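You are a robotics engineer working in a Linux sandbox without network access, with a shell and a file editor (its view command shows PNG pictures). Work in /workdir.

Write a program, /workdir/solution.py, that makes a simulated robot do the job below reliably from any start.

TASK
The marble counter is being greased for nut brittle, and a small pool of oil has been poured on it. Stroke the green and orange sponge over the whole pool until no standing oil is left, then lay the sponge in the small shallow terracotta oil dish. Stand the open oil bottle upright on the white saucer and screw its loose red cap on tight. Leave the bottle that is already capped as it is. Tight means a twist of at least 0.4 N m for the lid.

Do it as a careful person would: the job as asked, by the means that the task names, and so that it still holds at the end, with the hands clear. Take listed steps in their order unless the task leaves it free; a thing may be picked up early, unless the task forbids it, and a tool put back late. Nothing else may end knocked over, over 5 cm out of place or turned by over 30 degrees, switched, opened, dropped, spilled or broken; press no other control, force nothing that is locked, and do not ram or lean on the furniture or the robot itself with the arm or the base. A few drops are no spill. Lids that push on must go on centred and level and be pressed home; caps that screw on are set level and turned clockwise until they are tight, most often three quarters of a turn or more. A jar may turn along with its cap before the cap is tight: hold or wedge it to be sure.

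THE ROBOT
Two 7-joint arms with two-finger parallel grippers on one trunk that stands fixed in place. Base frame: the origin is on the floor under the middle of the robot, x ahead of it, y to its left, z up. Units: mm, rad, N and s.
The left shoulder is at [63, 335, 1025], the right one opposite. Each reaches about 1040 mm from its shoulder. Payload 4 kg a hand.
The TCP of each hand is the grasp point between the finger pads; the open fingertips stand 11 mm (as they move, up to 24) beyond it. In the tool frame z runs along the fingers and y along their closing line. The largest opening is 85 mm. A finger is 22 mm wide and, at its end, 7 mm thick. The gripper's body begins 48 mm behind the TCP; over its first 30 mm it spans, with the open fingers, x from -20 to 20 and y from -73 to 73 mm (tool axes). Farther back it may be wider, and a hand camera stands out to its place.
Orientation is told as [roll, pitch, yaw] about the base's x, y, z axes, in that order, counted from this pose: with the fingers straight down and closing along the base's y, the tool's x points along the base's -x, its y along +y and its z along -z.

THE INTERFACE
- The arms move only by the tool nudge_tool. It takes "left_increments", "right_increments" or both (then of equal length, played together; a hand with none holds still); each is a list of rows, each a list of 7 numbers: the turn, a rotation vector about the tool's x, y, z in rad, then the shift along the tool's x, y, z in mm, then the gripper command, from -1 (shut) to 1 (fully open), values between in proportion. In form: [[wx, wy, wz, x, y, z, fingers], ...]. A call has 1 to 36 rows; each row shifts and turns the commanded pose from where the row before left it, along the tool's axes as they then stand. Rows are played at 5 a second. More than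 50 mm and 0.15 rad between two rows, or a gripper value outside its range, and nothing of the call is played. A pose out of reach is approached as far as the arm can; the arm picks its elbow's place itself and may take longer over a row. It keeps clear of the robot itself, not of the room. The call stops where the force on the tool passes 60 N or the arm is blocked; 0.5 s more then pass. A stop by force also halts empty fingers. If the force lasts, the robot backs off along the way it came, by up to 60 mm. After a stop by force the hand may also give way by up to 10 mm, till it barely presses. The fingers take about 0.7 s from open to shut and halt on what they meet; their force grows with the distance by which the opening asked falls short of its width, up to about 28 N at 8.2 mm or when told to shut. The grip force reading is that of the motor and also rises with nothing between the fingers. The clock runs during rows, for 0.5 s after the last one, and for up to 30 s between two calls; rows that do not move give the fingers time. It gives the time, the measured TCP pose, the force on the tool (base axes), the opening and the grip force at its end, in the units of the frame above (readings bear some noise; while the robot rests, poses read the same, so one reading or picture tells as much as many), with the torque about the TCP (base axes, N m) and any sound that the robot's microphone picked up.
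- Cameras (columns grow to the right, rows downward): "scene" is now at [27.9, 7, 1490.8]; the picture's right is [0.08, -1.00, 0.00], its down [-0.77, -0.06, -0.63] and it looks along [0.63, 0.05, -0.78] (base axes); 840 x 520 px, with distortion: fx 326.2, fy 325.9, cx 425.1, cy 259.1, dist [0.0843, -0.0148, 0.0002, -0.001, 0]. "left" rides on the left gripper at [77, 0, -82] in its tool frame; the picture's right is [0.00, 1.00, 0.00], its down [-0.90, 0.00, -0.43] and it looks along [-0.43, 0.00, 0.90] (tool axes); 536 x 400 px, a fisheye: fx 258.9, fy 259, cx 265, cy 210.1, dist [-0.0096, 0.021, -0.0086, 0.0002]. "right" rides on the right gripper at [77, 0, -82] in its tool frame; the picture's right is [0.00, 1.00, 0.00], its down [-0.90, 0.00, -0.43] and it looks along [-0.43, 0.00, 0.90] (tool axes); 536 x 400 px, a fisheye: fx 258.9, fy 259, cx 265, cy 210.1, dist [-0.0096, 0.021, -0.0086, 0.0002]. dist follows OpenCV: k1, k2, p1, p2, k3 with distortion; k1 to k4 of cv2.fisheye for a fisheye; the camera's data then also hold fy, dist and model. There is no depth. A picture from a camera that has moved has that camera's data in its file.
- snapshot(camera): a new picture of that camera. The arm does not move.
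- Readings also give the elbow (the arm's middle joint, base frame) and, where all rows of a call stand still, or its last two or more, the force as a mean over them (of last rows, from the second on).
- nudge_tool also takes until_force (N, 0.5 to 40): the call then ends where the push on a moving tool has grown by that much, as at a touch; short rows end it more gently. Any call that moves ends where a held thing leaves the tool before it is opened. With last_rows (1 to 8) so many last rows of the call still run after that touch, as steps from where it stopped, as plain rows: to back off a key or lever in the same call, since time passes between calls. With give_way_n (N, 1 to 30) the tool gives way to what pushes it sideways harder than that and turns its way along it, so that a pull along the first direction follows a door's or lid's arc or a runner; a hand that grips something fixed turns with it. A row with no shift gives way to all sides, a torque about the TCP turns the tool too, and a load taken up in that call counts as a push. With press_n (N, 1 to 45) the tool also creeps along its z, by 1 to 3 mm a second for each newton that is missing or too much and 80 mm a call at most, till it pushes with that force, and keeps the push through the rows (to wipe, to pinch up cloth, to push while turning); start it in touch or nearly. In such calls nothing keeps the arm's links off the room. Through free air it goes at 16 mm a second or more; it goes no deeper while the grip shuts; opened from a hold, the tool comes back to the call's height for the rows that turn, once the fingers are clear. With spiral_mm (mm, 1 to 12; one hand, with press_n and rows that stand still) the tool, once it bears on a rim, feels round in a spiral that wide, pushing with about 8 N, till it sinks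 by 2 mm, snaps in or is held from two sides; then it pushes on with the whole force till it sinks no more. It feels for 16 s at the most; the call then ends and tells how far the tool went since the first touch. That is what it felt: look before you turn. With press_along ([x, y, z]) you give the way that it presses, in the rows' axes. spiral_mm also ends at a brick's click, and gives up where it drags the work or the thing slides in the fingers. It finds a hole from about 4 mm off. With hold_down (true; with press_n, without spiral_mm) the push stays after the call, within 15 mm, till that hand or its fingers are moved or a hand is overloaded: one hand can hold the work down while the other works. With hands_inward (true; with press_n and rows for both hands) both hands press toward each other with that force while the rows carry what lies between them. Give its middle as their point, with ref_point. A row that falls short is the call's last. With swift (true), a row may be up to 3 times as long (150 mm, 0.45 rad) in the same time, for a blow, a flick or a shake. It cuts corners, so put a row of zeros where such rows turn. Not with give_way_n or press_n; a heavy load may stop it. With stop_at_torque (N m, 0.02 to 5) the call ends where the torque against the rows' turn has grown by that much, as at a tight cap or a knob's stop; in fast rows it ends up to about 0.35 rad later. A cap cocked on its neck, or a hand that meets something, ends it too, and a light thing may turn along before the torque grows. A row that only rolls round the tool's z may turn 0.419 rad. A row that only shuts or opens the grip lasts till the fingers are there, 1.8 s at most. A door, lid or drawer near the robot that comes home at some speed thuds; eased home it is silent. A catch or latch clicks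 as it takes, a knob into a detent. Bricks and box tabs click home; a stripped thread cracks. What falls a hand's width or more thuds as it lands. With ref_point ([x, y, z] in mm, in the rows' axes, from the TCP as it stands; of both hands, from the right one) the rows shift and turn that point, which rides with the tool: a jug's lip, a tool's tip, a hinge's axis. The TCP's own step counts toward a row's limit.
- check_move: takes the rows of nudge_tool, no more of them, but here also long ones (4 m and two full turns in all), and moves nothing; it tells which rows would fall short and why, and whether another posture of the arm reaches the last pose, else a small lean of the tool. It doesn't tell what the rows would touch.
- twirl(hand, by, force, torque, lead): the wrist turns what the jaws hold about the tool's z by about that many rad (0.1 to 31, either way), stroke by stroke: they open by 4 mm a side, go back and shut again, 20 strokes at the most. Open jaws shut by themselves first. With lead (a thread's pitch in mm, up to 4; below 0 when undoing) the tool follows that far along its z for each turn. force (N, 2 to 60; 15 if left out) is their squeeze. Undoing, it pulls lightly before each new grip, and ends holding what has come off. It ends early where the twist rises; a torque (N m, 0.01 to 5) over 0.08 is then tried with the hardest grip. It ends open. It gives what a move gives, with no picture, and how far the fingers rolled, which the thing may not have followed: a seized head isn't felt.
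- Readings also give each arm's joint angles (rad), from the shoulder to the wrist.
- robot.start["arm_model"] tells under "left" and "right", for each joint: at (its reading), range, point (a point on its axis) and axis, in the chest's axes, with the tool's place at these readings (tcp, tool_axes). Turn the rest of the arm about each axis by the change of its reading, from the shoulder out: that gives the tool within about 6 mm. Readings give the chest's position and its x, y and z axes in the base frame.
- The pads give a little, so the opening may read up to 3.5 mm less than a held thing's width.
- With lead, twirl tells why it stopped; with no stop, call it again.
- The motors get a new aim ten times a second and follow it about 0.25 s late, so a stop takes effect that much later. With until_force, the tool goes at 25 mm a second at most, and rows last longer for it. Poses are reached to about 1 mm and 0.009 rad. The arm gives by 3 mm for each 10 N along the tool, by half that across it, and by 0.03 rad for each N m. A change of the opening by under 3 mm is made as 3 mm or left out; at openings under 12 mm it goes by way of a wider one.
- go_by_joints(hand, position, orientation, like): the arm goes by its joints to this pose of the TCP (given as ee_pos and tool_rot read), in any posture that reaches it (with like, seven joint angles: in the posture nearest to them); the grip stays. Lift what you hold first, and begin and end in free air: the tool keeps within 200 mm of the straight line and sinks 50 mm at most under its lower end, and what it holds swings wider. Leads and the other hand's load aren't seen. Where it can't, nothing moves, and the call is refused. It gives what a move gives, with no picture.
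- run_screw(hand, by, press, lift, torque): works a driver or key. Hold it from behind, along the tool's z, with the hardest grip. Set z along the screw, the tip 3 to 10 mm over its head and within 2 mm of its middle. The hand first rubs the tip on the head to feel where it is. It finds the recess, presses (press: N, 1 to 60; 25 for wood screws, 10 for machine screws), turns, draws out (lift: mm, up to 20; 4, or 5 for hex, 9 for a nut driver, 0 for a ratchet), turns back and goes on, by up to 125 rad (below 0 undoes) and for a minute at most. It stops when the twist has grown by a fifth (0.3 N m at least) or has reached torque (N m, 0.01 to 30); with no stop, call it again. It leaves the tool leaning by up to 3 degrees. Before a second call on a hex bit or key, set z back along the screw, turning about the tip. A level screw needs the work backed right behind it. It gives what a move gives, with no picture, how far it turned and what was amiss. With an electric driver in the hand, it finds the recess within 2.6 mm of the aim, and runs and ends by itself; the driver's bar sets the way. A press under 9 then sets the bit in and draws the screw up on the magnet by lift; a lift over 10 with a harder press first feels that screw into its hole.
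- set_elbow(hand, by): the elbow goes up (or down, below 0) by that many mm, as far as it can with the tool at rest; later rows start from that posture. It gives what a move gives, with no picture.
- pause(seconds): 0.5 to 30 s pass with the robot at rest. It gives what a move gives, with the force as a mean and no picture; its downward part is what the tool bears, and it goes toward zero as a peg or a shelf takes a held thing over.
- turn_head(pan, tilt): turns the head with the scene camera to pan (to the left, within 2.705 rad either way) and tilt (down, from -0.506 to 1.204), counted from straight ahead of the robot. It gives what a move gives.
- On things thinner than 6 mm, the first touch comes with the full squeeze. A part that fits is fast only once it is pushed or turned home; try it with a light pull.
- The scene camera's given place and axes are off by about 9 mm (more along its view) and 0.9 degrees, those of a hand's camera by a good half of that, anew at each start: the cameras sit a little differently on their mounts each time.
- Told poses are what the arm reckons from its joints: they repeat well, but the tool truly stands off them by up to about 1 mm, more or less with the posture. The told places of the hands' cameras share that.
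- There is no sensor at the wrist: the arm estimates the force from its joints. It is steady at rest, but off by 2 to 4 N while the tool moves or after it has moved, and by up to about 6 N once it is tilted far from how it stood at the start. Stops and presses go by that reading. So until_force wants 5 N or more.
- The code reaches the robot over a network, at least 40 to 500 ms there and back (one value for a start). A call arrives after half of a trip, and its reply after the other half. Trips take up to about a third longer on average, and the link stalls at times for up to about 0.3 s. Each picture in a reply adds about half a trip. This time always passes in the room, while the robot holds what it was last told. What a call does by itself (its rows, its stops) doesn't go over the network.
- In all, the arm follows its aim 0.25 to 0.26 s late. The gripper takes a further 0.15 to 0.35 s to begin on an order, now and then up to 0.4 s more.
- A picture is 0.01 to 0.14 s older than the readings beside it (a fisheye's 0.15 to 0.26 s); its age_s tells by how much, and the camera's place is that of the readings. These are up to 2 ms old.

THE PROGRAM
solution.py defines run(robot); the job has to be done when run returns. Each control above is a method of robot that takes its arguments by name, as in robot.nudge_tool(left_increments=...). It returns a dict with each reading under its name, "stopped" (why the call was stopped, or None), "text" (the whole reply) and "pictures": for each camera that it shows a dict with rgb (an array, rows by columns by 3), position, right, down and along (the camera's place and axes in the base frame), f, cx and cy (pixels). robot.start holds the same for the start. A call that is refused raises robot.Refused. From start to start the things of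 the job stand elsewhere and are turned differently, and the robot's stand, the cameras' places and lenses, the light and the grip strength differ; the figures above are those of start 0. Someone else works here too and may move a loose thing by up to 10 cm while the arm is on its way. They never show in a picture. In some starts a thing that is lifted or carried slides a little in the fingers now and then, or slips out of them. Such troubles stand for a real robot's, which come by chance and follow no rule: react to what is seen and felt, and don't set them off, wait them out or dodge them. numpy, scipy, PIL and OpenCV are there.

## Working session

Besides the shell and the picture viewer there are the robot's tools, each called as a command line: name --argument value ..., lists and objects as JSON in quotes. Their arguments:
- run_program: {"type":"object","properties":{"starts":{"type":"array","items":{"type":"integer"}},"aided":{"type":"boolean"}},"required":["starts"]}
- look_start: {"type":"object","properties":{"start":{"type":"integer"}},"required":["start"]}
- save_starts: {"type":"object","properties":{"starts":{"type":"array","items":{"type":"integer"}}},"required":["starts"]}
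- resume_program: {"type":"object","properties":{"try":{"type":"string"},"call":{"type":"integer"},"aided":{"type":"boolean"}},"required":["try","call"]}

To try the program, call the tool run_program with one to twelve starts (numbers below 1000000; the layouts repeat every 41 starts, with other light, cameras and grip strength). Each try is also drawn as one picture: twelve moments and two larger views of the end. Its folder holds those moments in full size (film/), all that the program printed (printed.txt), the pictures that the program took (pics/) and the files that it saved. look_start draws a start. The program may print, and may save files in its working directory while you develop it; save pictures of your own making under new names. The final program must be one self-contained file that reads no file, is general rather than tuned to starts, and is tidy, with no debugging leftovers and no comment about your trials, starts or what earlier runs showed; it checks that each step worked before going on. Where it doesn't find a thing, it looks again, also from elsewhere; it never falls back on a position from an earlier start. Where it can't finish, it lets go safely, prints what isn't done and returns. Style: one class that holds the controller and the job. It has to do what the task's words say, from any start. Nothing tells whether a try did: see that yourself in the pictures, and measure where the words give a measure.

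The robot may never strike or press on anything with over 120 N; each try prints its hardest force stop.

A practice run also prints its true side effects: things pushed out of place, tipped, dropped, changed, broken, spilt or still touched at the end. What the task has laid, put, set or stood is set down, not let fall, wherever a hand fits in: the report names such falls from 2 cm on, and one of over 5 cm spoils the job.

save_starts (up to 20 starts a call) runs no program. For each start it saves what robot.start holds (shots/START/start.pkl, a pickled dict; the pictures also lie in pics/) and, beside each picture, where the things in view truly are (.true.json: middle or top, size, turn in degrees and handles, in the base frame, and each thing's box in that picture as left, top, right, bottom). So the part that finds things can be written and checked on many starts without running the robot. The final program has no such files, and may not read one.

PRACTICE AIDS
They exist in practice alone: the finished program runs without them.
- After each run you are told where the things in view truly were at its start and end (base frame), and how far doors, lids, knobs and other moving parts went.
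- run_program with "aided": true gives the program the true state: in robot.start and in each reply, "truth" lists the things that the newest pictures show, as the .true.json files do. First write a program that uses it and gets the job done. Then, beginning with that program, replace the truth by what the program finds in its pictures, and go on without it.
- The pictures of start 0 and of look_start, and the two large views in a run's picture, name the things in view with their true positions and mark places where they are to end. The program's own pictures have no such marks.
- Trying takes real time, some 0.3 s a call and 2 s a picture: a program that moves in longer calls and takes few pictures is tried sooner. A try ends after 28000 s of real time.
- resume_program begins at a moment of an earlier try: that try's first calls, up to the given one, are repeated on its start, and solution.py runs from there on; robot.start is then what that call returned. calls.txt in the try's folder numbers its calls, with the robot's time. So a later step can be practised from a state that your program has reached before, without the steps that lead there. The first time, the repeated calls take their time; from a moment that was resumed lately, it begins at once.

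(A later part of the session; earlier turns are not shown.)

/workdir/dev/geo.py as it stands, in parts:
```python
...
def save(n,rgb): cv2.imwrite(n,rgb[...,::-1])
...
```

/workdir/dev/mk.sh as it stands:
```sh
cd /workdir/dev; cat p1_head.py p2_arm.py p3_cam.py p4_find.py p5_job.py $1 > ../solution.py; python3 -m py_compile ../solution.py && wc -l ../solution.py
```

```bash
cd /workdir/dev; sh mk.sh; awk 'length>120' ../solution.py; grep -n "truth\|dbg\|open(\|pickle\|import" ../solution.py; python3 -m pyflakes ../solution.py 2>&1 | head; cp ../solution.py clean_026.py; tail -32 ../solution.py
```

```text
1193 ../solution.py
6:from itertools import combinations, product
8:import cv2
9:import numpy as np
10:from scipy.optimize import least_squares
11:from scipy.spatial.transform import Rotation
python3.13: No module named pyflakes
            self.attempt("looking again", self.search, name)

    def attempt(self, title, action, *arguments):
        """Do something and return whether it went well."""
        try:
            action(*arguments)
        except (RuntimeError, ValueError, LookupError, self.robot.Refused) as trouble:
            print(f"While {title}: {trouble}.")
            return False
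        return True

    def run(self):
        steps = {
            "finding the things": self.survey,
            "wiping up the pool": self.wipe_pool,
            "laying the sponge in the dish": self.lay_sponge,
            "standing the bottle on the saucer": self.stand_bottle,
            "screwing the cap on": self.cap_bottle,
        }
        for index, (title, step) in enumerate(steps.items()):
            for _ in range(4):
                if self.attempt(title, step):
                    break
                self.recover()
            else:
                print("Not done:", ", ".join(list(steps)[index:]))
                return
        print("The job is done.")


def run(robot):
    OilJob(robot).run()
```

run_program --starts '[30,31,32,33,34,35,36,37,38,39,40]'

```text
start 30: the program ran to its end; ended at 329 s after 179 calls; force stops 0; side effects: none; picture: runs/026_start30/film.png
truly, at the start (base frame, mm): polishing pad middle [598.0, -112.0, 946.0]; board oil dish middle [637.0, 58.0, 941.0], turned -54.0 degrees; oil bottle middle [725.0, -74.0, 1029.0], turned 10.0 degrees; saucer middle [415.0, -145.0, 938.0], turned -90.0 degrees; hob front left knob middle [490.0, 160.0, 950.0], turned to 0.0 degrees (shut 0.0, open 160.0); curtain ring middle [332.0, 121.0, 870.0], slid to 0.0 (shut 0.0, open 160.0); curtain ring middle [332.0, 212.0, 870.0], slid to 0.0 (shut 0.0, open 241.0); hob back left knob middle [610.0, 160.0, 950.0], turned to 0.0 degrees (shut 0.0, open 160.0); curtain ring middle [332.0, -15.0, 870.0], slid to 0.0 (shut 0.0, open 80.0); curtain ring middle [332.0, 344.0, 870.0], slid to 0.0 (shut 0.0, open 321.0)
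truly, at the end (base frame, mm): polishing pad middle [637.0, 59.0, 968.0]; board oil dish middle [637.0, 58.0, 941.0], turned -54.0 degrees; oil bottle middle [416.0, -145.0, 1034.0], turned 11.0 degrees; saucer middle [415.0, -145.0, 938.0], turned -90.0 degrees; lid middle [416.0, -145.0, 1129.0], turned 105.0 degrees; curtain ring middle [332.0, 448.0, 870.0], slid to 0.0 (shut 0.0, open 401.0); curtain ring middle [332.0, 344.0, 870.0], slid to 0.0 (shut 0.0, open 321.0); curtain ring middle [332.0, 567.0, 870.0], slid to 0.0 (shut 0.0, open 481.0); hob front left knob middle [490.0, 160.0, 950.0], turned to 0.0 degrees (shut 0.0, open 160.0); curtain ring middle [332.0, 212.0, 870.0], slid to 0.0 (shut 0.0, open 241.0); curtain ring middle [332.0, 652.0, 870.0], slid to 0.0 (shut 0.0, open 562.0)
truly, parts that move: hob front left knob turns from 0 (shut) to 160 (open) degrees: 0 at the start, 0 to 0 on the way, 0 at the end; curtain ring slides from 0 (shut) to 160 (open) mm: 0 at the start, 0 to 0 on the way, 0 at the end; curtain ring slides from 0 (shut) to 241 (open) mm: 0 at the start, 0 to 0 on the way, 0 at the end; hob back left knob turns from 0 (shut) to 160 (open) degrees: 0 at the start, 0 to 0 on the way, 0 at the end; curtain ring slides from 0 (shut) to 80 (open) mm: 0 at the start, 0 to 0 on the way, 0 at the end; curtain ring slides from 0 (shut) to 321 (open) mm: 0 at the start, 0 to 0 on the way, 0 at the end; curtain ring slides from 0 (shut) to 401 (open) mm: 0 at the start, 0 to 0 on the way, 0 at the end; curtain ring slides from 0 (shut) to 481 (open) mm: 0 at the start, 0 to 0 on the way, 0 at the end
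The job is done.

start 31: the program ran to its end; ended at 311 s after 174 calls; force stops 0; side effects: none; picture: runs/026_start31/film.png
truly, at the start (base frame, mm): polishing pad middle [618.0, -98.0, 946.0]; board oil dish middle [670.0, 61.0, 941.0], turned 109.0 degrees; oil bottle middle [736.0, -70.0, 1029.0], turned -158.0 degrees; saucer middle [431.0, -146.0, 938.0], turned -65.0 degrees; hob front left knob middle [490.0, 160.0, 950.0], turned to 0.0 degrees (shut 0.0, open 160.0); curtain ring middle [332.0, 121.0, 870.0], slid to 0.0 (shut 0.0, open 160.0); hob back left knob middle [610.0, 160.0, 950.0], turned to 0.0 degrees (shut 0.0, open 160.0); curtain ring middle [332.0, 212.0, 870.0], slid to 0.0 (shut 0.0, open 241.0)
truly, at the end (base frame, mm): polishing pad middle [667.0, 60.0, 968.0]; board oil dish middle [670.0, 61.0, 941.0], turned 109.0 degrees; oil bottle middle [432.0, -148.0, 1034.0], turned -159.0 degrees; saucer middle [431.0, -146.0, 938.0], turned -65.0 degrees; lid middle [432.0, -148.0, 1129.0], turned 103.0 degrees; curtain ring middle [332.0, 448.0, 870.0], slid to 0.0 (shut 0.0, open 401.0); curtain ring middle [332.0, 344.0, 870.0], slid to 0.0 (shut 0.0, open 321.0); curtain ring middle [332.0, 567.0, 870.0], slid to 0.0 (shut 0.0, open 481.0); hob front left knob middle [490.0, 160.0, 950.0], turned to 0.0 degrees (shut 0.0, open 160.0); curtain ring middle [332.0, 212.0, 870.0], slid to 0.0 (shut 0.0, open 241.0); curtain ring middle [332.0, 652.0, 870.0], slid to 0.0 (shut 0.0, open 562.0)
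truly, parts that move: hob front left knob turns from 0 (shut) to 160 (open) degrees: 0 at the start, 0 to 0 on the way, 0 at the end; curtain ring slides from 0 (shut) to 160 (open) mm: 0 at the start, 0 to 0 on the way, 0 at the end; hob back left knob turns from 0 (shut) to 160 (open) degrees: 0 at the start, 0 to 0 on the way, 0 at the end; curtain ring slides from 0 (shut) to 241 (open) mm: 0 at the start, 0 to 0 on the way, 0 at the end; curtain ring slides from 0 (shut) to 401 (open) mm: 0 at the start, 0 to 0 on the way, 0 at the end; curtain ring slides from 0 (shut) to 321 (open) mm: 0 at the start, 0 to 0 on the way, 0 at the end; curtain ring slides from 0 (shut) to 481 (open) mm: 0 at the start, 0 to 0 on the way, 0 at the end; curtain ring slides from 0 (shut) to 562 (open) mm: 0 at the start, 0 to 0 on the way, 0 at the end
The job is done.

start 32: the program ran to its end; ended at 379 s after 179 calls; force stops 0; side effects: none; picture: runs/026_start32/film.png
truly, at the start (base frame, mm): polishing pad middle [516.0, -81.0, 946.0]; board oil dish middle [510.0, 55.0, 941.0], turned 3.0 degrees; oil bottle middle [621.0, 44.0, 1029.0], turned -171.0 degrees; saucer middle [317.0, -86.0, 938.0], turned 102.0 degrees; hob front left knob middle [390.0, 210.0, 950.0], turned to 0.0 degrees (shut 0.0, open 160.0); hob back left knob middle [510.0, 210.0, 950.0], turned to 0.0 degrees (shut 0.0, open 160.0); curtain ring middle [232.0, 171.0, 870.0], slid to 0.0 (shut 0.0, open 160.0); curtain ring middle [232.0, 262.0, 870.0], slid to 0.0 (shut 0.0, open 241.0); curtain ring middle [232.0, 35.0, 870.0], slid to 0.0 (shut 0.0, open 80.0); lid middle [620.0, -100.0, 938.0], turned -90.0 degrees; hob back right knob middle [630.0, 210.0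, 950.0], turned to 0.0 degrees (shut 0.0, open 160.0); lid middle [737.0, 86.0, 1123.0], turned -80.0 degrees
truly, at the end (base frame, mm): polishing pad middle [511.0, 54.0, 968.0]; board oil dish middle [510.0, 55.0, 941.0], turned 3.0 degrees; oil bottle middle [319.0, -84.0, 1034.0], turned -175.0 degrees; saucer middle [317.0, -86.0, 938.0], turned 102.0 degrees; lid middle [319.0, -84.0, 1128.0], turned -12.0 degrees; hob front left knob middle [390.0, 210.0, 950.0], turned to 0.0 degrees (shut 0.0, open 160.0); curtain ring middle [232.0, 394.0, 870.0], slid to 0.0 (shut 0.0, open 321.0); hob back left knob middle [510.0, 210.0, 950.0], turned to 0.0 degrees (shut 0.0, open 160.0); curtain ring middle [232.0, 498.0, 870.0], slid to 0.0 (shut 0.0, open 401.0); curtain ring middle [232.0, 262.0, 870.0], slid to 0.0 (shut 0.0, open 241.0); curtain ring middle [232.0, 617.0, 870.0], slid to 0.0 (shut 0.0, open 481.0); curtain ring middle [232.0, 171.0, 870.0], slid to 0.0 (shut 0.0, open 160.0)
truly, parts that move: hob front left knob turns from 0 (shut) to 160 (open) degrees: 0 at the start, 0 to 0 on the way, 0 at the end; hob back left knob turns from 0 (shut) to 160 (open) degrees: 0 at the start, 0 to 0 on the way, 0 at the end; curtain ring slides from 0 (shut) to 160 (open) mm: 0 at the start, 0 to 0 on the way, 0 at the end; curtain ring slides from 0 (shut) to 241 (open) mm: 0 at the start, 0 to 0 on the way, 0 at the end; curtain ring slides from 0 (shut) to 80 (open) mm: 0 at the start, 0 to 0 on the way, -0 at the end; hob back right knob turns from 0 (shut) to 160 (open) degrees: 0 at the start, 0 to 0 on the way, 0 at the end; curtain ring slides from 0 (shut) to 321 (open) mm: 0 at the start, 0 to 0 on the way, 0 at the end; curtain ring slides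 from 0 (shut) to 401 (open) mm: 0 at the start, 0 to 0 on the way, 0 at the end
The job is done.

start 33: the program ran to its end; ended at 429 s after 188 calls; force stops 0; side effects: none; picture: runs/026_start33/film.png
truly, at the start (base frame, mm): polishing pad middle [566.0, -67.0, 946.0]; board oil dish middle [529.0, 96.0, 941.0], turned -179.0 degrees; oil bottle middle [748.0, -12.0, 1029.0], turned 73.0 degrees; saucer middle [406.0, -94.0, 938.0], turned -21.0 degrees; hob front left knob middle [440.0, 210.0, 950.0], turned to 0.0 degrees (shut 0.0, open 160.0); hob back left knob middle [560.0, 210.0, 950.0], turned to 0.0 degrees (shut 0.0, open 160.0); curtain ring middle [282.0, 171.0, 870.0], slid to 0.0 (shut 0.0, open 160.0); curtain ring middle [282.0, 35.0, 870.0], slid to 0.0 (shut 0.0, open 80.0); curtain ring middle [282.0, 262.0, 870.0], slid to 0.0 (shut 0.0, open 241.0); hob back right knob middle [680.0, 210.0, 950.0], turned to 0.0 degrees (shut 0.0, open 160.0); lid middle [787.0, 86.0, 1123.0], turned -80.0 degrees
truly, at the end (base frame, mm): polishing pad middle [529.0, 95.0, 968.0]; board oil dish middle [529.0, 96.0, 941.0], turned -179.0 degrees; oil bottle middle [409.0, -96.0, 1034.0], turned 75.0 degrees; saucer middle [406.0, -94.0, 938.0], turned -21.0 degrees; lid middle [409.0, -96.0, 1129.0], turned -27.0 degrees; hob front left knob middle [440.0, 210.0, 950.0], turned to 0.0 degrees (shut 0.0, open 160.0); curtain ring middle [282.0, 394.0, 870.0], slid to 0.0 (shut 0.0, open 321.0); curtain ring middle [282.0, 498.0, 870.0], slid to 0.0 (shut 0.0, open 401.0); curtain ring middle [282.0, 262.0, 870.0], slid to 0.0 (shut 0.0, open 241.0); hob back left knob middle [560.0, 210.0, 950.0], turned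 to 0.0 degrees (shut 0.0, open 160.0); curtain ring middle [282.0, 617.0, 870.0], slid to 0.0 (shut 0.0, open 481.0); curtain ring middle [282.0, 171.0, 870.0], slid to 0.0 (shut 0.0, open 160.0)
truly, parts that move: hob front left knob turns from 0 (shut) to 160 (open) degrees: 0 at the start, 0 to 0 on the way, 0 at the end; hob back left knob turns from 0 (shut) to 160 (open) degrees: 0 at the start, 0 to 0 on the way, 0 at the end; curtain ring slides from 0 (shut) to 160 (open) mm: 0 at the start, 0 to 0 on the way, 0 at the end; curtain ring slides from 0 (shut) to 80 (open) mm: 0 at the start, 0 to 0 on the way, 0 at the end; curtain ring slides from 0 (shut) to 241 (open) mm: 0 at the start, 0 to 0 on the way, 0 at the end; hob back right knob turns from 0 (shut) to 160 (open) degrees: 0 at the start, 0 to 0 on the way, 0 at the end; curtain ring slides from 0 (shut) to 321 (open) mm: 0 at the start, 0 to 0 on the way, 0 at the end; curtain ring slides from 0 (shut) to 401 (open) mm: 0 at the start, 0 to 0 on the way, 0 at the end
The job is done.

start 34: the program ran to its end; ended at 348 s after 187 calls; force stops 0; side effects: none; picture: runs/026_start34/film.png
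truly, at the start (base frame, mm): polishing pad middle [560.0, -126.0, 946.0]; board oil dish middle [571.0, 96.0, 941.0], turned 159.0 degrees; oil bottle middle [754.0, -47.0, 1029.0], turned 123.0 degrees; saucer middle [406.0, -99.0, 938.0], turned -18.0 degrees; hob front left knob middle [440.0, 210.0, 950.0], turned to 0.0 degrees (shut 0.0, open 160.0); hob back left knob middle [560.0, 210.0, 950.0], turned to 0.0 degrees (shut 0.0, open 160.0); curtain ring middle [282.0, 35.0, 870.0], slid to 0.0 (shut 0.0, open 80.0); curtain ring middle [282.0, 171.0, 870.0], slid to 0.0 (shut 0.0, open 160.0); curtain ring middle [282.0, 262.0, 870.0], slid to 0.0 (shut 0.0, open 241.0); lid middle [787.0, 86.0, 1123.0], turned -80.0 degrees; hob back right knob middle [680.0, 210.0, 950.0], turned to 0.0 degrees (shut 0.0, open 160.0)
truly, at the end (base frame, mm): polishing pad middle [569.0, 96.0, 968.0]; board oil dish middle [571.0, 96.0, 941.0], turned 159.0 degrees; oil bottle middle [404.0, -99.0, 1034.0], turned 129.0 degrees; saucer middle [406.0, -99.0, 938.0], turned -18.0 degrees; lid middle [404.0, -99.0, 1129.0], turned -24.0 degrees; hob front left knob middle [440.0, 210.0, 950.0], turned to 0.0 degrees (shut 0.0, open 160.0); curtain ring middle [282.0, 394.0, 870.0], slid to 0.0 (shut 0.0, open 321.0); curtain ring middle [282.0, 498.0, 870.0], slid to 0.0 (shut 0.0, open 401.0); curtain ring middle [282.0, 262.0, 870.0], slid to 0.0 (shut 0.0, open 241.0); hob back left knob middle [560.0, 210.0, 950.0], turned to 0.0 degrees (shut 0.0, open 160.0); curtain ring middle [282.0, 617.0, 870.0], slid to 0.0 (shut 0.0, open 481.0); curtain ring middle [282.0, 171.0, 870.0], slid to 0.0 (shut 0.0, open 160.0)
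truly, parts that move: hob front left knob turns from 0 (shut) to 160 (open) degrees: 0 at the start, 0 to 0 on the way, 0 at the end; hob back left knob turns from 0 (shut) to 160 (open) degrees: 0 at the start, 0 to 0 on the way, 0 at the end; curtain ring slides from 0 (shut) to 80 (open) mm: 0 at the start, 0 to 0 on the way, 0 at the end; curtain ring slides from 0 (shut) to 160 (open) mm: 0 at the start, 0 to 0 on the way, 0 at the end; curtain ring slides from 0 (shut) to 241 (open) mm: 0 at the start, 0 to 0 on the way, 0 at the end; hob back right knob turns from 0 (shut) to 160 (open) degrees: 0 at the start, 0 to 0 on the way, 0 at the end; curtain ring slides from 0 (shut) to 321 (open) mm: 0 at the start, 0 to 0 on the way, 0 at the end; curtain ring slides from 0 (shut) to 481 (open) mm: 0 at the start, 0 to 0 on the way, 0 at the end
The job is done.

start 35: the program ran to its end; ended at 361 s after 181 calls; force stops 0; side effects: none; picture: runs/026_start35/film.png
truly, at the start (base frame, mm): polishing pad middle [524.0, -59.0, 946.0]; board oil dish middle [543.0, 106.0, 941.0], turned -131.0 degrees; oil bottle middle [678.0, 85.0, 1029.0], turned -170.0 degrees; saucer middle [334.0, -114.0, 938.0], turned -179.0 degrees; hob front left knob middle [440.0, 210.0, 950.0], turned to 0.0 degrees (shut 0.0, open 160.0); hob back left knob middle [560.0, 210.0, 950.0], turned to 0.0 degrees (shut 0.0, open 160.0); curtain ring middle [282.0, 171.0, 870.0], slid to 0.0 (shut 0.0, open 160.0); curtain ring middle [282.0, 262.0, 870.0], slid to 0.0 (shut 0.0, open 241.0); curtain ring middle [282.0, 35.0, 870.0], slid to 0.0 (shut 0.0, open 80.0); curtain ring middle [282.0, 394.0, 870.0], slid to 0.0 (shut 0.0, open 321.0); lid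 middle [670.0, -100.0, 938.0], turned -90.0 degrees
truly, at the end (base frame, mm): polishing pad middle [541.0, 104.0, 968.0]; board oil dish middle [543.0, 106.0, 941.0], turned -131.0 degrees; oil bottle middle [335.0, -117.0, 1034.0], turned -172.0 degrees; saucer middle [334.0, -114.0, 938.0], turned -179.0 degrees; lid middle [335.0, -117.0, 1129.0], turned 100.0 degrees; hob front left knob middle [440.0, 210.0, 950.0], turned to 0.0 degrees (shut 0.0, open 160.0); curtain ring middle [282.0, 394.0, 870.0], slid to 0.0 (shut 0.0, open 321.0); curtain ring middle [282.0, 498.0, 870.0], slid to 0.0 (shut 0.0, open 401.0); curtain ring middle [282.0, 262.0, 870.0], slid to 0.0 (shut 0.0, open 241.0); hob back left knob middle [560.0, 210.0, 950.0], turned to 0.0 degrees (shut 0.0, open 160.0); curtain ring middle [282.0, 617.0, 870.0], slid to 0.0 (shut 0.0, open 481.0); curtain ring middle [282.0, 171.0, 870.0], slid to 0.0 (shut 0.0, open 160.0)
truly, parts that move: hob front left knob turns from 0 (shut) to 160 (open) degrees: 0 at the start, 0 to 0 on the way, 0 at the end; hob back left knob turns from 0 (shut) to 160 (open) degrees: 0 at the start, 0 to 0 on the way, 0 at the end; curtain ring slides from 0 (shut) to 160 (open) mm: 0 at the start, 0 to 0 on the way, 0 at the end; curtain ring slides from 0 (shut) to 241 (open) mm: 0 at the start, 0 to 0 on the way, 0 at the end; curtain ring slides from 0 (shut) to 80 (open) mm: 0 at the start, 0 to 0 on the way, 0 at the end; curtain ring slides from 0 (shut) to 321 (open) mm: 0 at the start, 0 to 0 on the way, 0 at the end; curtain ring slides from 0 (shut) to 401 (open) mm: 0 at the start, 0 to 0 on the way, 0 at the end; curtain ring slides from 0 (shut) to 481 (open) mm: 0 at the start, 0 to 0 on the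 way, 0 at the end
The job is done.

start 36: the program ran to its end; ended at 334 s after 178 calls; force stops 0; side effects: none; picture: runs/026_start36/film.png
truly, at the start (base frame, mm): polishing pad middle [523.0, -113.0, 946.0]; board oil dish middle [608.0, -1.0, 941.0], turned 94.0 degrees; oil bottle middle [742.0, -119.0, 1029.0], turned 71.0 degrees; saucer middle [365.0, -145.0, 938.0], turned -90.0 degrees; hob front left knob middle [440.0, 160.0, 950.0], turned to 0.0 degrees (shut 0.0, open 160.0); hob back left knob middle [560.0, 160.0, 950.0], turned to 0.0 degrees (shut 0.0, open 160.0); curtain ring middle [282.0, 121.0, 870.0], slid to 0.0 (shut 0.0, open 160.0); curtain ring middle [282.0, 212.0, 870.0], slid to 0.0 (shut 0.0, open 241.0); curtain ring middle [282.0, -15.0, 870.0], slid to 0.0 (shut 0.0, open 80.0); hob back right knob middle [680.0, 160.0, 950.0], turned to 0.0 degrees (shut 0.0, open 160.0); lid middle [787.0, 36.0, 1123.0], turned -80.0 degrees
truly, at the end (base frame, mm): polishing pad middle [607.0, -3.0, 968.0]; board oil dish middle [608.0, -1.0, 941.0], turned 94.0 degrees; oil bottle middle [364.0, -145.0, 1034.0], turned 65.0 degrees; saucer middle [365.0, -145.0, 938.0], turned -90.0 degrees; lid middle [364.0, -145.0, 1129.0], turned 71.0 degrees; curtain ring middle [282.0, 448.0, 870.0], slid to 0.0 (shut 0.0, open 401.0); curtain ring middle [282.0, 344.0, 870.0], slid to 0.0 (shut 0.0, open 321.0); hob front left knob middle [440.0, 160.0, 950.0], turned to 0.0 degrees (shut 0.0, open 160.0); curtain ring middle [282.0, 567.0, 870.0], slid to 0.0 (shut 0.0, open 481.0); curtain ring middle [282.0, 212.0, 870.0], slid to 0.0 (shut 0.0, open 241.0); hob back left knob middle [560.0, 160.0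, 950.0], turned to 0.0 degrees (shut 0.0, open 160.0)
truly, parts that move: hob front left knob turns from 0 (shut) to 160 (open) degrees: 0 at the start, 0 to 0 on the way, 0 at the end; hob back left knob turns from 0 (shut) to 160 (open) degrees: 0 at the start, 0 to 0 on the way, 0 at the end; curtain ring slides from 0 (shut) to 160 (open) mm: 0 at the start, 0 to 0 on the way, 0 at the end; curtain ring slides from 0 (shut) to 241 (open) mm: 0 at the start, 0 to 0 on the way, 0 at the end; curtain ring slides from 0 (shut) to 80 (open) mm: 0 at the start, 0 to 0 on the way, 0 at the end; hob back right knob turns from 0 (shut) to 160 (open) degrees: 0 at the start, 0 to 0 on the way, 0 at the end; curtain ring slides from 0 (shut) to 481 (open) mm: 0 at the start, 0 to 0 on the way, 0 at the end; curtain ring slides from 0 (shut) to 562 (open) mm: 0 at the start, 0 to 0 on the way, 0 at the end
The job is done.

start 37: the program ran to its end; ended at 374 s after 180 calls; force stops 0; side effects: none; picture: runs/026_start37/film.png
truly, at the start (base frame, mm): polishing pad middle [540.0, -140.0, 946.0]; board oil dish middle [658.0, 57.0, 941.0], turned -119.0 degrees; oil bottle middle [755.0, -132.0, 1029.0], turned 63.0 degrees; saucer middle [386.0, -142.0, 938.0], turned 24.0 degrees; hob front left knob middle [440.0, 160.0, 950.0], turned to 0.0 degrees (shut 0.0, open 160.0); hob back left knob middle [560.0, 160.0, 950.0], turned to 0.0 degrees (shut 0.0, open 160.0); curtain ring middle [282.0, 121.0, 870.0], slid to 0.0 (shut 0.0, open 160.0); curtain ring middle [282.0, 212.0, 870.0], slid to 0.0 (shut 0.0, open 241.0); hob back right knob middle [680.0, 160.0, 950.0], turned to 0.0 degrees (shut 0.0, open 160.0); curtain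 ring middle [282.0, 344.0, 870.0], slid to 0.0 (shut 0.0, open 321.0)
truly, at the end (base frame, mm): polishing pad middle [659.0, 57.0, 968.0]; board oil dish middle [658.0, 57.0, 941.0], turned -119.0 degrees; oil bottle middle [386.0, -137.0, 1034.0], turned 68.0 degrees; saucer middle [386.0, -142.0, 938.0], turned 24.0 degrees; lid middle [386.0, -137.0, 1128.0], turned 109.0 degrees; curtain ring middle [282.0, 448.0, 870.0], slid to 0.0 (shut 0.0, open 401.0); curtain ring middle [282.0, 344.0, 870.0], slid to 0.0 (shut 0.0, open 321.0); hob front left knob middle [440.0, 160.0, 950.0], turned to 0.0 degrees (shut 0.0, open 160.0); curtain ring middle [282.0, 567.0, 870.0], slid to 0.0 (shut 0.0, open 481.0); curtain ring middle [282.0, 212.0, 870.0], slid to 0.0 (shut 0.0, open 241.0); hob back left knob middle [560.0, 160.0, 950.0], turned to 0.0 degrees (shut 0.0, open 160.0); curtain ring middle [282.0, 652.0, 870.0], slid to 0.0 (shut 0.0, open 562.0)
truly, parts that move: hob front left knob turns from 0 (shut) to 160 (open) degrees: 0 at the start, 0 to 0 on the way, 0 at the end; hob back left knob turns from 0 (shut) to 160 (open) degrees: 0 at the start, 0 to 0 on the way, 0 at the end; curtain ring slides from 0 (shut) to 160 (open) mm: 0 at the start, 0 to 0 on the way, 0 at the end; curtain ring slides from 0 (shut) to 241 (open) mm: 0 at the start, 0 to 0 on the way, 0 at the end; hob back right knob turns from 0 (shut) to 160 (open) degrees: 0 at the start, 0 to 0 on the way, 0 at the end; curtain ring slides from 0 (shut) to 321 (open) mm: 0 at the start, 0 to 0 on the way, 0 at the end; curtain ring slides from 0 (shut) to 401 (open) mm: 0 at the start, 0 to 0 on the way, 0 at the end; curtain ring slides from 0 (shut) to 481 (open) mm: 0 at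 the start, 0 to 0 on the way, 0 at the end
The job is done.

start 38: the program ran to its end; ended at 330 s after 172 calls; force stops 0; side effects: none; picture: runs/026_start38/film.png
truly, at the start (base frame, mm): polishing pad middle [597.0, -63.0, 946.0]; board oil dish middle [618.0, 99.0, 941.0], turned 22.0 degrees; oil bottle middle [801.0, -42.0, 1029.0], turned -163.0 degrees; saucer middle [450.0, -110.0, 938.0], turned 6.0 degrees; hob front left knob middle [490.0, 210.0, 950.0], turned to 0.0 degrees (shut 0.0, open 160.0); curtain ring middle [332.0, 171.0, 870.0], slid to 0.0 (shut 0.0, open 160.0); curtain ring middle [332.0, 262.0, 870.0], slid to 0.0 (shut 0.0, open 241.0); curtain ring middle [332.0, 35.0, 870.0], slid to 0.0 (shut 0.0, open 80.0); hob back left knob middle [610.0, 210.0, 950.0], turned to 0.0 degrees (shut 0.0, open 160.0); curtain ring middle [332.0, 394.0, 870.0], slid to 0.0 (shut 0.0, open 321.0)
truly, at the end (base frame, mm): polishing pad middle [618.0, 98.0, 968.0]; board oil dish middle [618.0, 99.0, 941.0], turned 22.0 degrees; oil bottle middle [453.0, -113.0, 1034.0], turned -148.0 degrees; saucer middle [450.0, -110.0, 938.0], turned 6.0 degrees; lid middle [453.0, -113.0, 1129.0], turned 105.0 degrees; curtain ring middle [332.0, 394.0, 870.0], slid to 0.0 (shut 0.0, open 321.0); hob front left knob middle [490.0, 210.0, 950.0], turned to 0.0 degrees (shut 0.0, open 160.0); curtain ring middle [332.0, 498.0, 870.0], slid to 0.0 (shut 0.0, open 401.0); curtain ring middle [332.0, 262.0, 870.0], slid to 0.0 (shut 0.0, open 241.0); curtain ring middle [332.0, 617.0, 870.0], slid to 0.0 (shut 0.0, open 481.0); curtain ring middle [332.0, 171.0, 870.0], slid to 0.0 (shut 0.0, open 160.0); hob back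 left knob middle [610.0, 210.0, 950.0], turned to 0.0 degrees (shut 0.0, open 160.0)
truly, parts that move: hob front left knob turns from 0 (shut) to 160 (open) degrees: 0 at the start, 0 to 0 on the way, 0 at the end; curtain ring slides from 0 (shut) to 160 (open) mm: 0 at the start, 0 to 0 on the way, 0 at the end; curtain ring slides from 0 (shut) to 241 (open) mm: 0 at the start, 0 to 0 on the way, 0 at the end; curtain ring slides from 0 (shut) to 80 (open) mm: 0 at the start, 0 to 0 on the way, 0 at the end; hob back left knob turns from 0 (shut) to 160 (open) degrees: 0 at the start, 0 to 0 on the way, 0 at the end; curtain ring slides from 0 (shut) to 321 (open) mm: 0 at the start, 0 to 0 on the way, 0 at the end; curtain ring slides from 0 (shut) to 401 (open) mm: 0 at the start, 0 to 0 on the way, 0 at the end; curtain ring slides from 0 (shut) to 481 (open) mm: 0 at the start, 0 to 0 on the way, 0 at the end
The job is done.

start 39: the program ran to its end; ended at 384 s after 189 calls; force stops 0; side effects: none; picture: runs/026_start39/film.png
truly, at the start (base frame, mm): polishing pad middle [545.0, -153.0, 946.0]; board oil dish middle [610.0, 28.0, 941.0], turned 168.0 degrees; oil bottle middle [906.0, 10.0, 1029.0], turned -62.0 degrees; saucer middle [348.0, -144.0, 938.0], turned -15.0 degrees; hob front left knob middle [440.0, 160.0, 950.0], turned to 0.0 degrees (shut 0.0, open 160.0); hob back left knob middle [560.0, 160.0, 950.0], turned to 0.0 degrees (shut 0.0, open 160.0); curtain ring middle [282.0, 121.0, 870.0], slid to 0.0 (shut 0.0, open 160.0); curtain ring middle [282.0, -15.0, 870.0], slid to 0.0 (shut 0.0, open 80.0); curtain ring middle [282.0, 212.0, 870.0], slid to 0.0 (shut 0.0, open 241.0); hob back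 right knob middle [680.0, 160.0, 950.0], turned to 0.0 degrees (shut 0.0, open 160.0); lid middle [787.0, 36.0, 1123.0], turned -80.0 degrees
truly, at the end (base frame, mm): polishing pad middle [610.0, 26.0, 968.0]; board oil dish middle [610.0, 28.0, 941.0], turned 168.0 degrees; oil bottle middle [349.0, -145.0, 1034.0], turned -15.0 degrees; saucer middle [348.0, -144.0, 938.0], turned -15.0 degrees; lid middle [349.0, -145.0, 1128.0], turned 69.0 degrees; curtain ring middle [282.0, 448.0, 870.0], slid to 0.0 (shut 0.0, open 401.0); curtain ring middle [282.0, 344.0, 870.0], slid to 0.0 (shut 0.0, open 321.0); hob front left knob middle [440.0, 160.0, 950.0], turned to 0.0 degrees (shut 0.0, open 160.0); curtain ring middle [282.0, 567.0, 870.0], slid to 0.0 (shut 0.0, open 481.0); curtain ring middle [282.0, 212.0, 870.0], slid to 0.0 (shut 0.0, open 241.0); hob back left knob middle [560.0, 160.0, 950.0], turned to 0.0 degrees (shut 0.0, open 160.0)
truly, parts that move: hob front left knob turns from 0 (shut) to 160 (open) degrees: 0 at the start, 0 to 0 on the way, 0 at the end; hob back left knob turns from 0 (shut) to 160 (open) degrees: 0 at the start, 0 to 0 on the way, 0 at the end; curtain ring slides from 0 (shut) to 160 (open) mm: 0 at the start, 0 to 0 on the way, 0 at the end; curtain ring slides from 0 (shut) to 80 (open) mm: 0 at the start, 0 to 0 on the way, 0 at the end; curtain ring slides from 0 (shut) to 241 (open) mm: 0 at the start, 0 to 0 on the way, 0 at the end; hob back right knob turns from 0 (shut) to 160 (open) degrees: 0 at the start, 0 to 0 on the way, 0 at the end; curtain ring slides from 0 (shut) to 562 (open) mm: 0 at the start, 0 to 0 on the way, 0 at the end; curtain ring slides from 0 (shut) to 401 (open) mm: 0 at the start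, 0 to 0 on the way, 0 at the end
The job is done.

start 40: the program ran to its end; ended at 369 s after 203 calls; force stops 0; side effects: none; picture: runs/026_start40/film.png
truly, at the start (base frame, mm): polishing pad middle [551.0, -132.0, 946.0]; board oil dish middle [675.0, -39.0, 941.0], turned -154.0 degrees; oil bottle middle [805.0, -50.0, 1029.0], turned -95.0 degrees; saucer middle [415.0, -145.0, 938.0], turned -90.0 degrees; hob front left knob middle [490.0, 160.0, 950.0], turned to 0.0 degrees (shut 0.0, open 160.0); curtain ring middle [332.0, 121.0, 870.0], slid to 0.0 (shut 0.0, open 160.0); hob back left knob middle [610.0, 160.0, 950.0], turned to 0.0 degrees (shut 0.0, open 160.0); curtain ring middle [332.0, 212.0, 870.0], slid to 0.0 (shut 0.0, open 241.0); curtain ring middle [332.0, -15.0, 870.0], slid to 0.0 (shut 0.0, open 80.0); curtain ring middle [332.0, 344.0, 870.0], slid to 0.0 (shut 0.0, open 321.0)
truly, at the end (base frame, mm): polishing pad middle [673.0, -41.0, 968.0]; board oil dish middle [675.0, -39.0, 941.0], turned -154.0 degrees; oil bottle middle [417.0, -144.0, 1034.0], turned -109.0 degrees; saucer middle [415.0, -145.0, 938.0], turned -90.0 degrees; lid middle [417.0, -144.0, 1129.0], turned 54.0 degrees; curtain ring middle [332.0, 448.0, 870.0], slid to 0.0 (shut 0.0, open 401.0); curtain ring middle [332.0, 344.0, 870.0], slid to 0.0 (shut 0.0, open 321.0); curtain ring middle [332.0, 567.0, 870.0], slid to 0.0 (shut 0.0, open 481.0); hob front left knob middle [490.0, 160.0, 950.0], turned to 0.0 degrees (shut 0.0, open 160.0); curtain ring middle [332.0, 212.0, 870.0], slid to 0.0 (shut 0.0, open 241.0); curtain ring middle [332.0, 652.0, 870.0], slid to 0.0 (shut 0.0, open 562.0)
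truly, parts that move: hob front left knob turns from 0 (shut) to 160 (open) degrees: 0 at the start, 0 to 0 on the way, 0 at the end; curtain ring slides from 0 (shut) to 160 (open) mm: 0 at the start, 0 to 0 on the way, 0 at the end; hob back left knob turns from 0 (shut) to 160 (open) degrees: 0 at the start, 0 to 0 on the way, 0 at the end; curtain ring slides from 0 (shut) to 241 (open) mm: 0 at the start, 0 to 0 on the way, 0 at the end; curtain ring slides from 0 (shut) to 80 (open) mm: 0 at the start, 0 to 0 on the way, 0 at the end; curtain ring slides from 0 (shut) to 321 (open) mm: 0 at the start, 0 to 0 on the way, 0 at the end; curtain ring slides from 0 (shut) to 401 (open) mm: 0 at the start, 0 to 0 on the way, 0 at the end; curtain ring slides from 0 (shut) to 481 (open) mm: 0 at the start, 0 to 0 on the way, 0 at the end
While standing the bottle on the saucer: the saucer isn't under the bottle.
While putting back: the right hand was stopped: stopped in row 15 (right hand): the held thing left the tool; the commanded pose is now the measured one.
The job is done.
```

```bash
cd /workdir/runs/026_start40; ls . pics film; sed -n '95,150p' calls.txt | cut -c1-220
```

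```text
.:
calls.txt
film
film.png
pics
printed.txt
solution.py

film:
00_0s.png
01_23s.png
02_42s.png
03_67s.png
04_94s.png
05_113s.png
06_145s.png
07_177s.png
08_214s.png
09_254s.png
10_300s.png
11_369s.png

pics:
000_left.json
000_left.png
000_right.json
000_right.png
000_scene.json
000_scene.png
006_scene.json
006_scene.png
009_left.json
009_left.png
013_left.json
013_left.png
018_right.json
018_right.png
021_right.json
021_right.png
027_left.json
027_left.png
031_left.json
031_left.png
036_left.json
036_left.png
040_left.json
040_left.png
045_right.json
045_right.png
049_right.json
049_right.png
054_right.json
054_right.png
058_right.json
058_right.png
064_right.json
064_right.png
068_right.json
068_right.png
081_right.json
081_right.png
085_right.json
085_right.png
088_right.json
088_right.png
097_right.json
097_right.png
102_right.json
102_right.png
105_right.json
105_right.png
115_left.json
115_left.png
131_scene.json
131_scene.png
136_left.json
136_left.png
139_left.json
139_left.png
148_right.json
148_right.png
156_left.json
156_left.png
161_scene.json
161_scene.png
166_right.json
166_right.png
170_right.json
170_right.png
177_right.json
177_right.png
180_right.json
180_right.png
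188_right.json
188_right.png
237_right.json
237_right.png
95 169.9 s nudge_tool
96 170.9 s nudge_tool
97 172.3 s nudge_tool
98 176.5 s nudge_tool
99 178.3 s nudge_tool
100 180.7 s nudge_tool
101 181.9 s nudge_tool
102 185.0 s nudge_tool
103 188.0 s nudge_tool
104 191.0 s nudge_tool
105 192.1 s pause
106 192.2 s snapshot
107 198.2 s nudge_tool
108 203.0 s nudge_tool
109 204.1 s pause
110 204.2 s snapshot
111 206.1 s nudge_tool
112 207.2 s pause
113 207.3 s snapshot
114 209.5 s nudge_tool
115 210.5 s nudge_tool
116 212.3 s nudge_tool
117 214.3 s nudge_tool
118 218.4 s nudge_tool
119 220.6 s nudge_tool
120 221.7 s pause
121 221.8 s snapshot
122 222.9 s nudge_tool
123 226.0 s nudge_tool
124 227.0 s nudge_tool
125 229.5 s nudge_tool
126 232.1 s nudge_tool
127 233.2 s pause
128 233.2 s snapshot
129 238.0 s nudge_tool
130 240.2 s nudge_tool
131 241.3 s pause
132 241.3 s snapshot
133 243.4 s nudge_tool
134 247.2 s nudge_tool
135 249.4 s nudge_tool
136 250.5 s pause
137 250.6 s snapshot
138 253.1 s nudge_tool
139 254.2 s pause
140 254.2 s snapshot
141 255.6 s nudge_tool
142 256.6 s nudge_tool
143 258.4 s nudge_tool
144 259.6 s nudge_tool
145 263.1 s nudge_tool
146 264.1 s pause
147 264.2 s snapshot
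148 266.1 s nudge_tool
149 267.2 s pause
150 267.3 s snapshot
```

View /workdir/runs/026_start40/film.png

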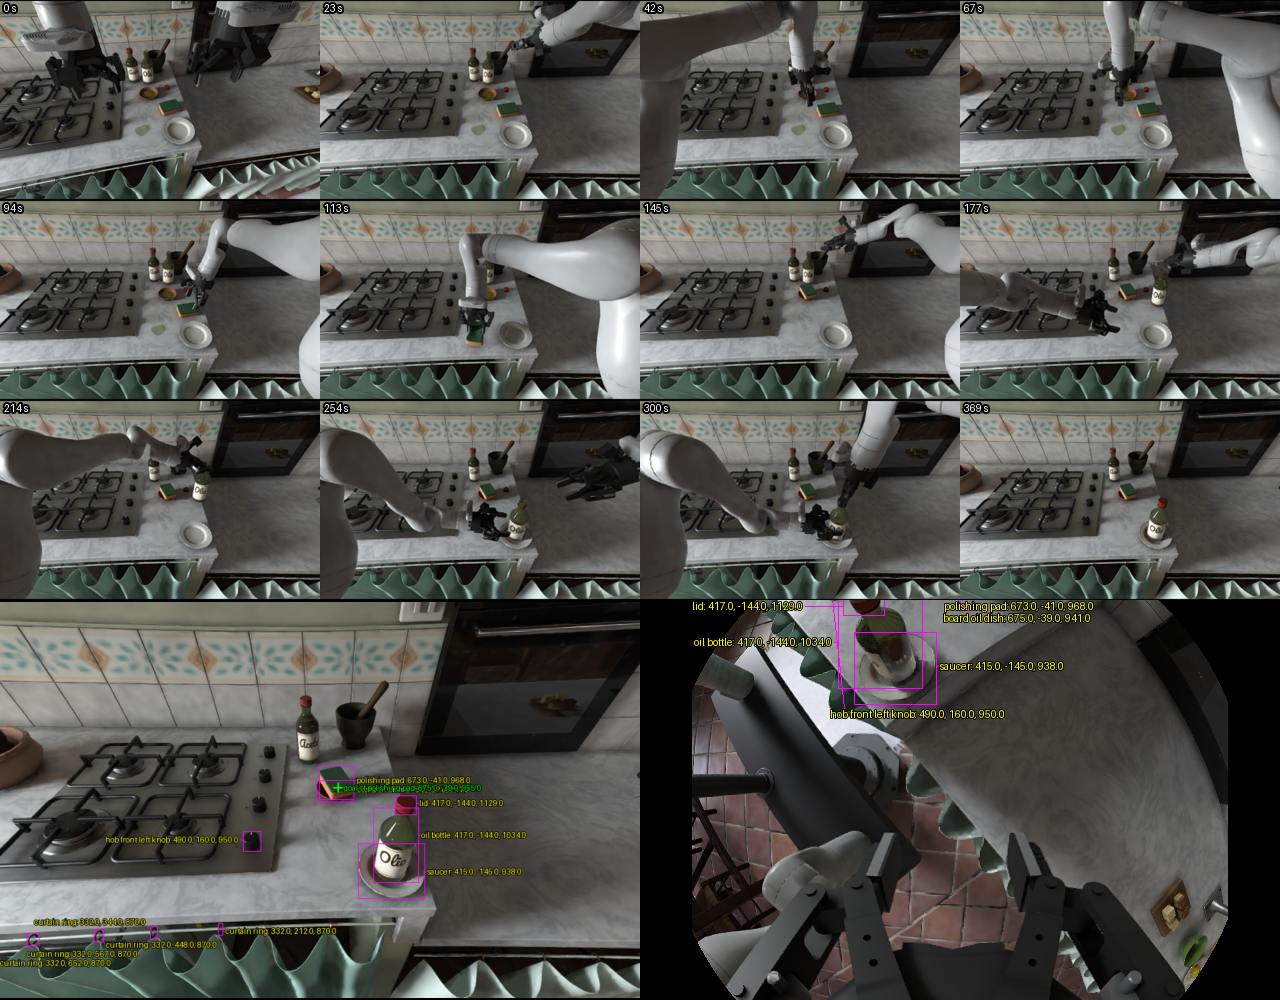

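```bash
cd /workdir/runs/026_start40; sed -n '68,104p' calls.txt | cut -c1-220 | paste - - - ; python3 - <<'E'
from PIL import Image
ims=[Image.open(f'pics/{n}.png').convert('RGB').resize((536,400)) for n in ['102_right','105_right','115_left','131_scene','136_left','139_left']]
o=Image.new('RGB',(536*3,800))
for i,m in enumerate(ims): o.paste(m,(i%3*536,i//3*400))
o.save('/workdir/dev/v40.png')
E
cat pics/115_left.json | head -40
```

```text
68 127.1 s nudge_tool	69 128.2 s pause	70 128.3 s snapshot
71 129.2 s nudge_tool	72 130.0 s nudge_tool	73 131.2 s nudge_tool
74 133.2 s nudge_tool	75 135.9 s nudge_tool	76 137.0 s pause
77 137.1 s snapshot	78 140.8 s nudge_tool	79 143.8 s nudge_tool
80 144.8 s pause	81 144.9 s snapshot	82 146.9 s nudge_tool
83 148.0 s pause	84 148.1 s snapshot	85 149.4 s nudge_tool
86 150.4 s nudge_tool	87 152.2 s nudge_tool	88 154.2 s nudge_tool
89 160.8 s nudge_tool	90 165.4 s nudge_tool	91 166.5 s pause
92 166.6 s snapshot	93 167.7 s nudge_tool	94 168.9 s nudge_tool
95 169.9 s nudge_tool	96 170.9 s nudge_tool	97 172.3 s nudge_tool
98 176.5 s nudge_tool	99 178.3 s nudge_tool	100 180.7 s nudge_tool
101 181.9 s nudge_tool	102 185.0 s nudge_tool	103 188.0 s nudge_tool
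104 191.0 s nudge_tool		
{"position": [398.5, 52.3, 1168.5], "right": [-0.9962, -0.0875, -0.0004], "down": [-0.0719, 0.8217, -0.5653], "along": [0.0499, -0.5631, -0.8249], "f": 258.9, "cx": 265.0, "cy": 210.1, "fy": 259.0, "dist": [-0.0096, 0.021, -0.0086, 0.0002], "model": "fisheye", "age_s": 0.168}
```

View /workdir/dev/v40.png

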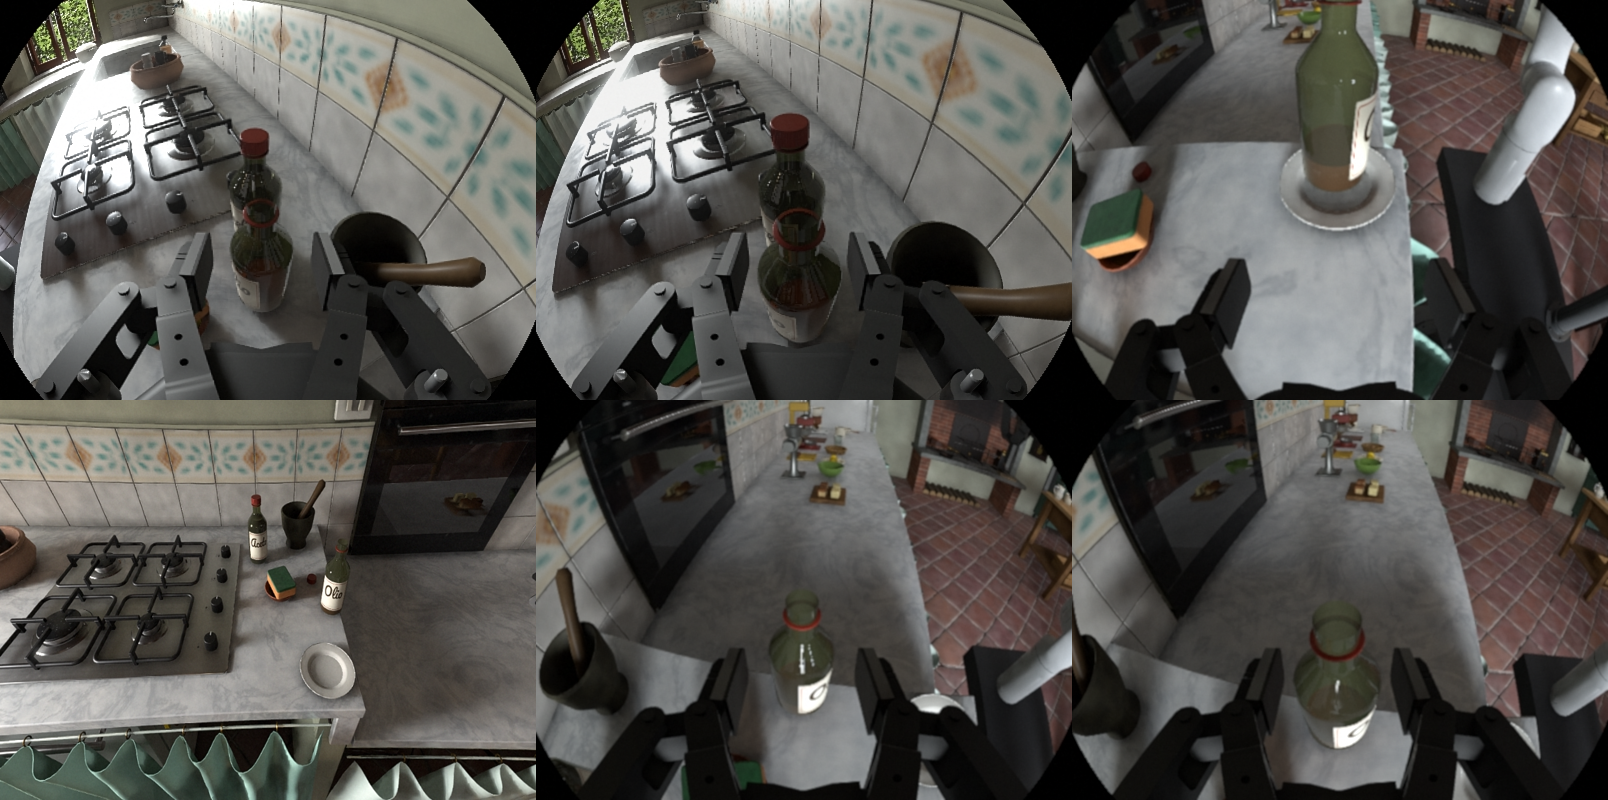

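```bash
cd /workdir; cat > solution.py <<'E'
import numpy as np
def run(robot):
    s = robot.start
    print({k: s[k] for k in ('time', 'right_ee_pos', 'right_tool_rot', 'right_ft_force', 'right_grip_width', 'right_grip_force', 'stopped') if k in s})
    for cam in ('left', 'right'):
        r = robot.snapshot(camera=cam)
        for t in r.get('truth') or []:
            if t['name'] in ('oil bottle', 'saucer'): print(cam, {k: t[k] for k in t if k in ('name', 'centre', 'tilt')})
    r = robot.pause(seconds=0.6)
    print({k: r[k] for k in ('right_ee_pos', 'right_ft_force', 'right_grip_width')})
E
```

```text
(no output)
```

resume_program --try "026_start40" --call 93 --aided true

```text
start 40: the program ran to its end; ended at 169 s after 3 calls; force stops 0; side effects: oil bottle is still touched; picture: runs/027_start40/film.png
truly, at the start (base frame, mm): polishing pad middle [551.0, -132.0, 946.0]; board oil dish middle [675.0, -39.0, 941.0], turned -154.0 degrees; oil bottle middle [805.0, -50.0, 1029.0], turned -95.0 degrees; saucer middle [415.0, -145.0, 938.0], turned -90.0 degrees; hob front left knob middle [490.0, 160.0, 950.0], turned to 0.0 degrees (shut 0.0, open 160.0); curtain ring middle [332.0, 121.0, 870.0], slid to 0.0 (shut 0.0, open 160.0); hob back left knob middle [610.0, 160.0, 950.0], turned to 0.0 degrees (shut 0.0, open 160.0); curtain ring middle [332.0, 212.0, 870.0], slid to 0.0 (shut 0.0, open 241.0); curtain ring middle [332.0, -15.0, 870.0], slid to 0.0 (shut 0.0, open 80.0); curtain ring middle [332.0, 344.0, 870.0], slid to 0.0 (shut 0.0, open 321.0)
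truly, at the end (base frame, mm): polishing pad middle [673.0, -41.0, 968.0]; board oil dish middle [675.0, -39.0, 941.0], turned -154.0 degrees; oil bottle middle [415.0, -148.0, 1035.0], turned -85.0 degrees; saucer middle [415.0, -145.0, 938.0], turned -90.0 degrees; hob front left knob middle [490.0, 160.0, 950.0], turned to 0.0 degrees (shut 0.0, open 160.0); curtain ring middle [332.0, -15.0, 870.0], slid to 0.0 (shut 0.0, open 80.0); curtain ring middle [332.0, 121.0, 870.0], slid to 0.0 (shut 0.0, open 160.0); hob back left knob middle [610.0, 160.0, 950.0], turned to 0.0 degrees (shut 0.0, open 160.0); curtain ring middle [332.0, 212.0, 870.0], slid to 0.0 (shut 0.0, open 241.0); lid middle [720.0, -150.0, 938.0], turned -90.0 degrees; hob back right knob middle [730.0, 160.0, 950.0], turned to 0.0 degrees (shut 0.0, open 160.0); curtain ring middle [332.0, 344.0, 870.0], slid to 0.0 (shut 0.0, open 321.0); vinegar bottle middle [837.0, 36.0, 1029.0], turned -80.0 degrees; lid middle [837.0, 36.0, 1123.0], turned -80.0 degrees; gas cock middle [418.0, 320.0, 737.0], turned to 0.0 degrees (shut 0.0, open 90.0)
truly, parts that move: hob front left knob turns from 0 (shut) to 160 (open) degrees: 0 at the start, 0 to 0 on the way, 0 at the end; curtain ring slides from 0 (shut) to 160 (open) mm: 0 at the start, 0 to 0 on the way, 0 at the end; hob back left knob turns from 0 (shut) to 160 (open) degrees: 0 at the start, 0 to 0 on the way, 0 at the end; curtain ring slides from 0 (shut) to 241 (open) mm: 0 at the start, 0 to 0 on the way, 0 at the end; curtain ring slides from 0 (shut) to 80 (open) mm: 0 at the start, 0 to 0 on the way, 0 at the end; curtain ring slides from 0 (shut) to 321 (open) mm: 0 at the start, 0 to 0 on the way, 0 at the end; curtain ring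 slides from 0 (shut) to 401 (open) mm: 0 at the start, 0 to 0 on the way, 0 at the end; hob back right knob turns from 0 (shut) to 160 (open) degrees: 0 at the start, 0 to 0 on the way, 0 at the end
{'time': 167.7, 'right_ee_pos': [413.8, -143.6, 1142.6], 'right_tool_rot': [0.004, 1.145, -1.745], 'right_ft_force': [2.0, 0.3, -2.8], 'right_grip_width': 24.8, 'right_grip_force': 31.7, 'stopped': None}
left {'name': 'oil bottle', 'centre': [415.0, -148.0, 1035.0], 'tilt': 1}
left {'name': 'saucer', 'centre': [415.0, -145.0, 938.0], 'tilt': 0}
right {'name': 'oil bottle', 'centre': [415.0, -148.0, 1035.0], 'tilt': 1}
right {'name': 'saucer', 'centre': [415.0, -145.0, 938.0], 'tilt': 0}
{'right_ee_pos': [413.9, -143.6, 1143.3], 'right_ft_force': [1.6, 0.1, -2.5], 'right_grip_width': 24.8}
```

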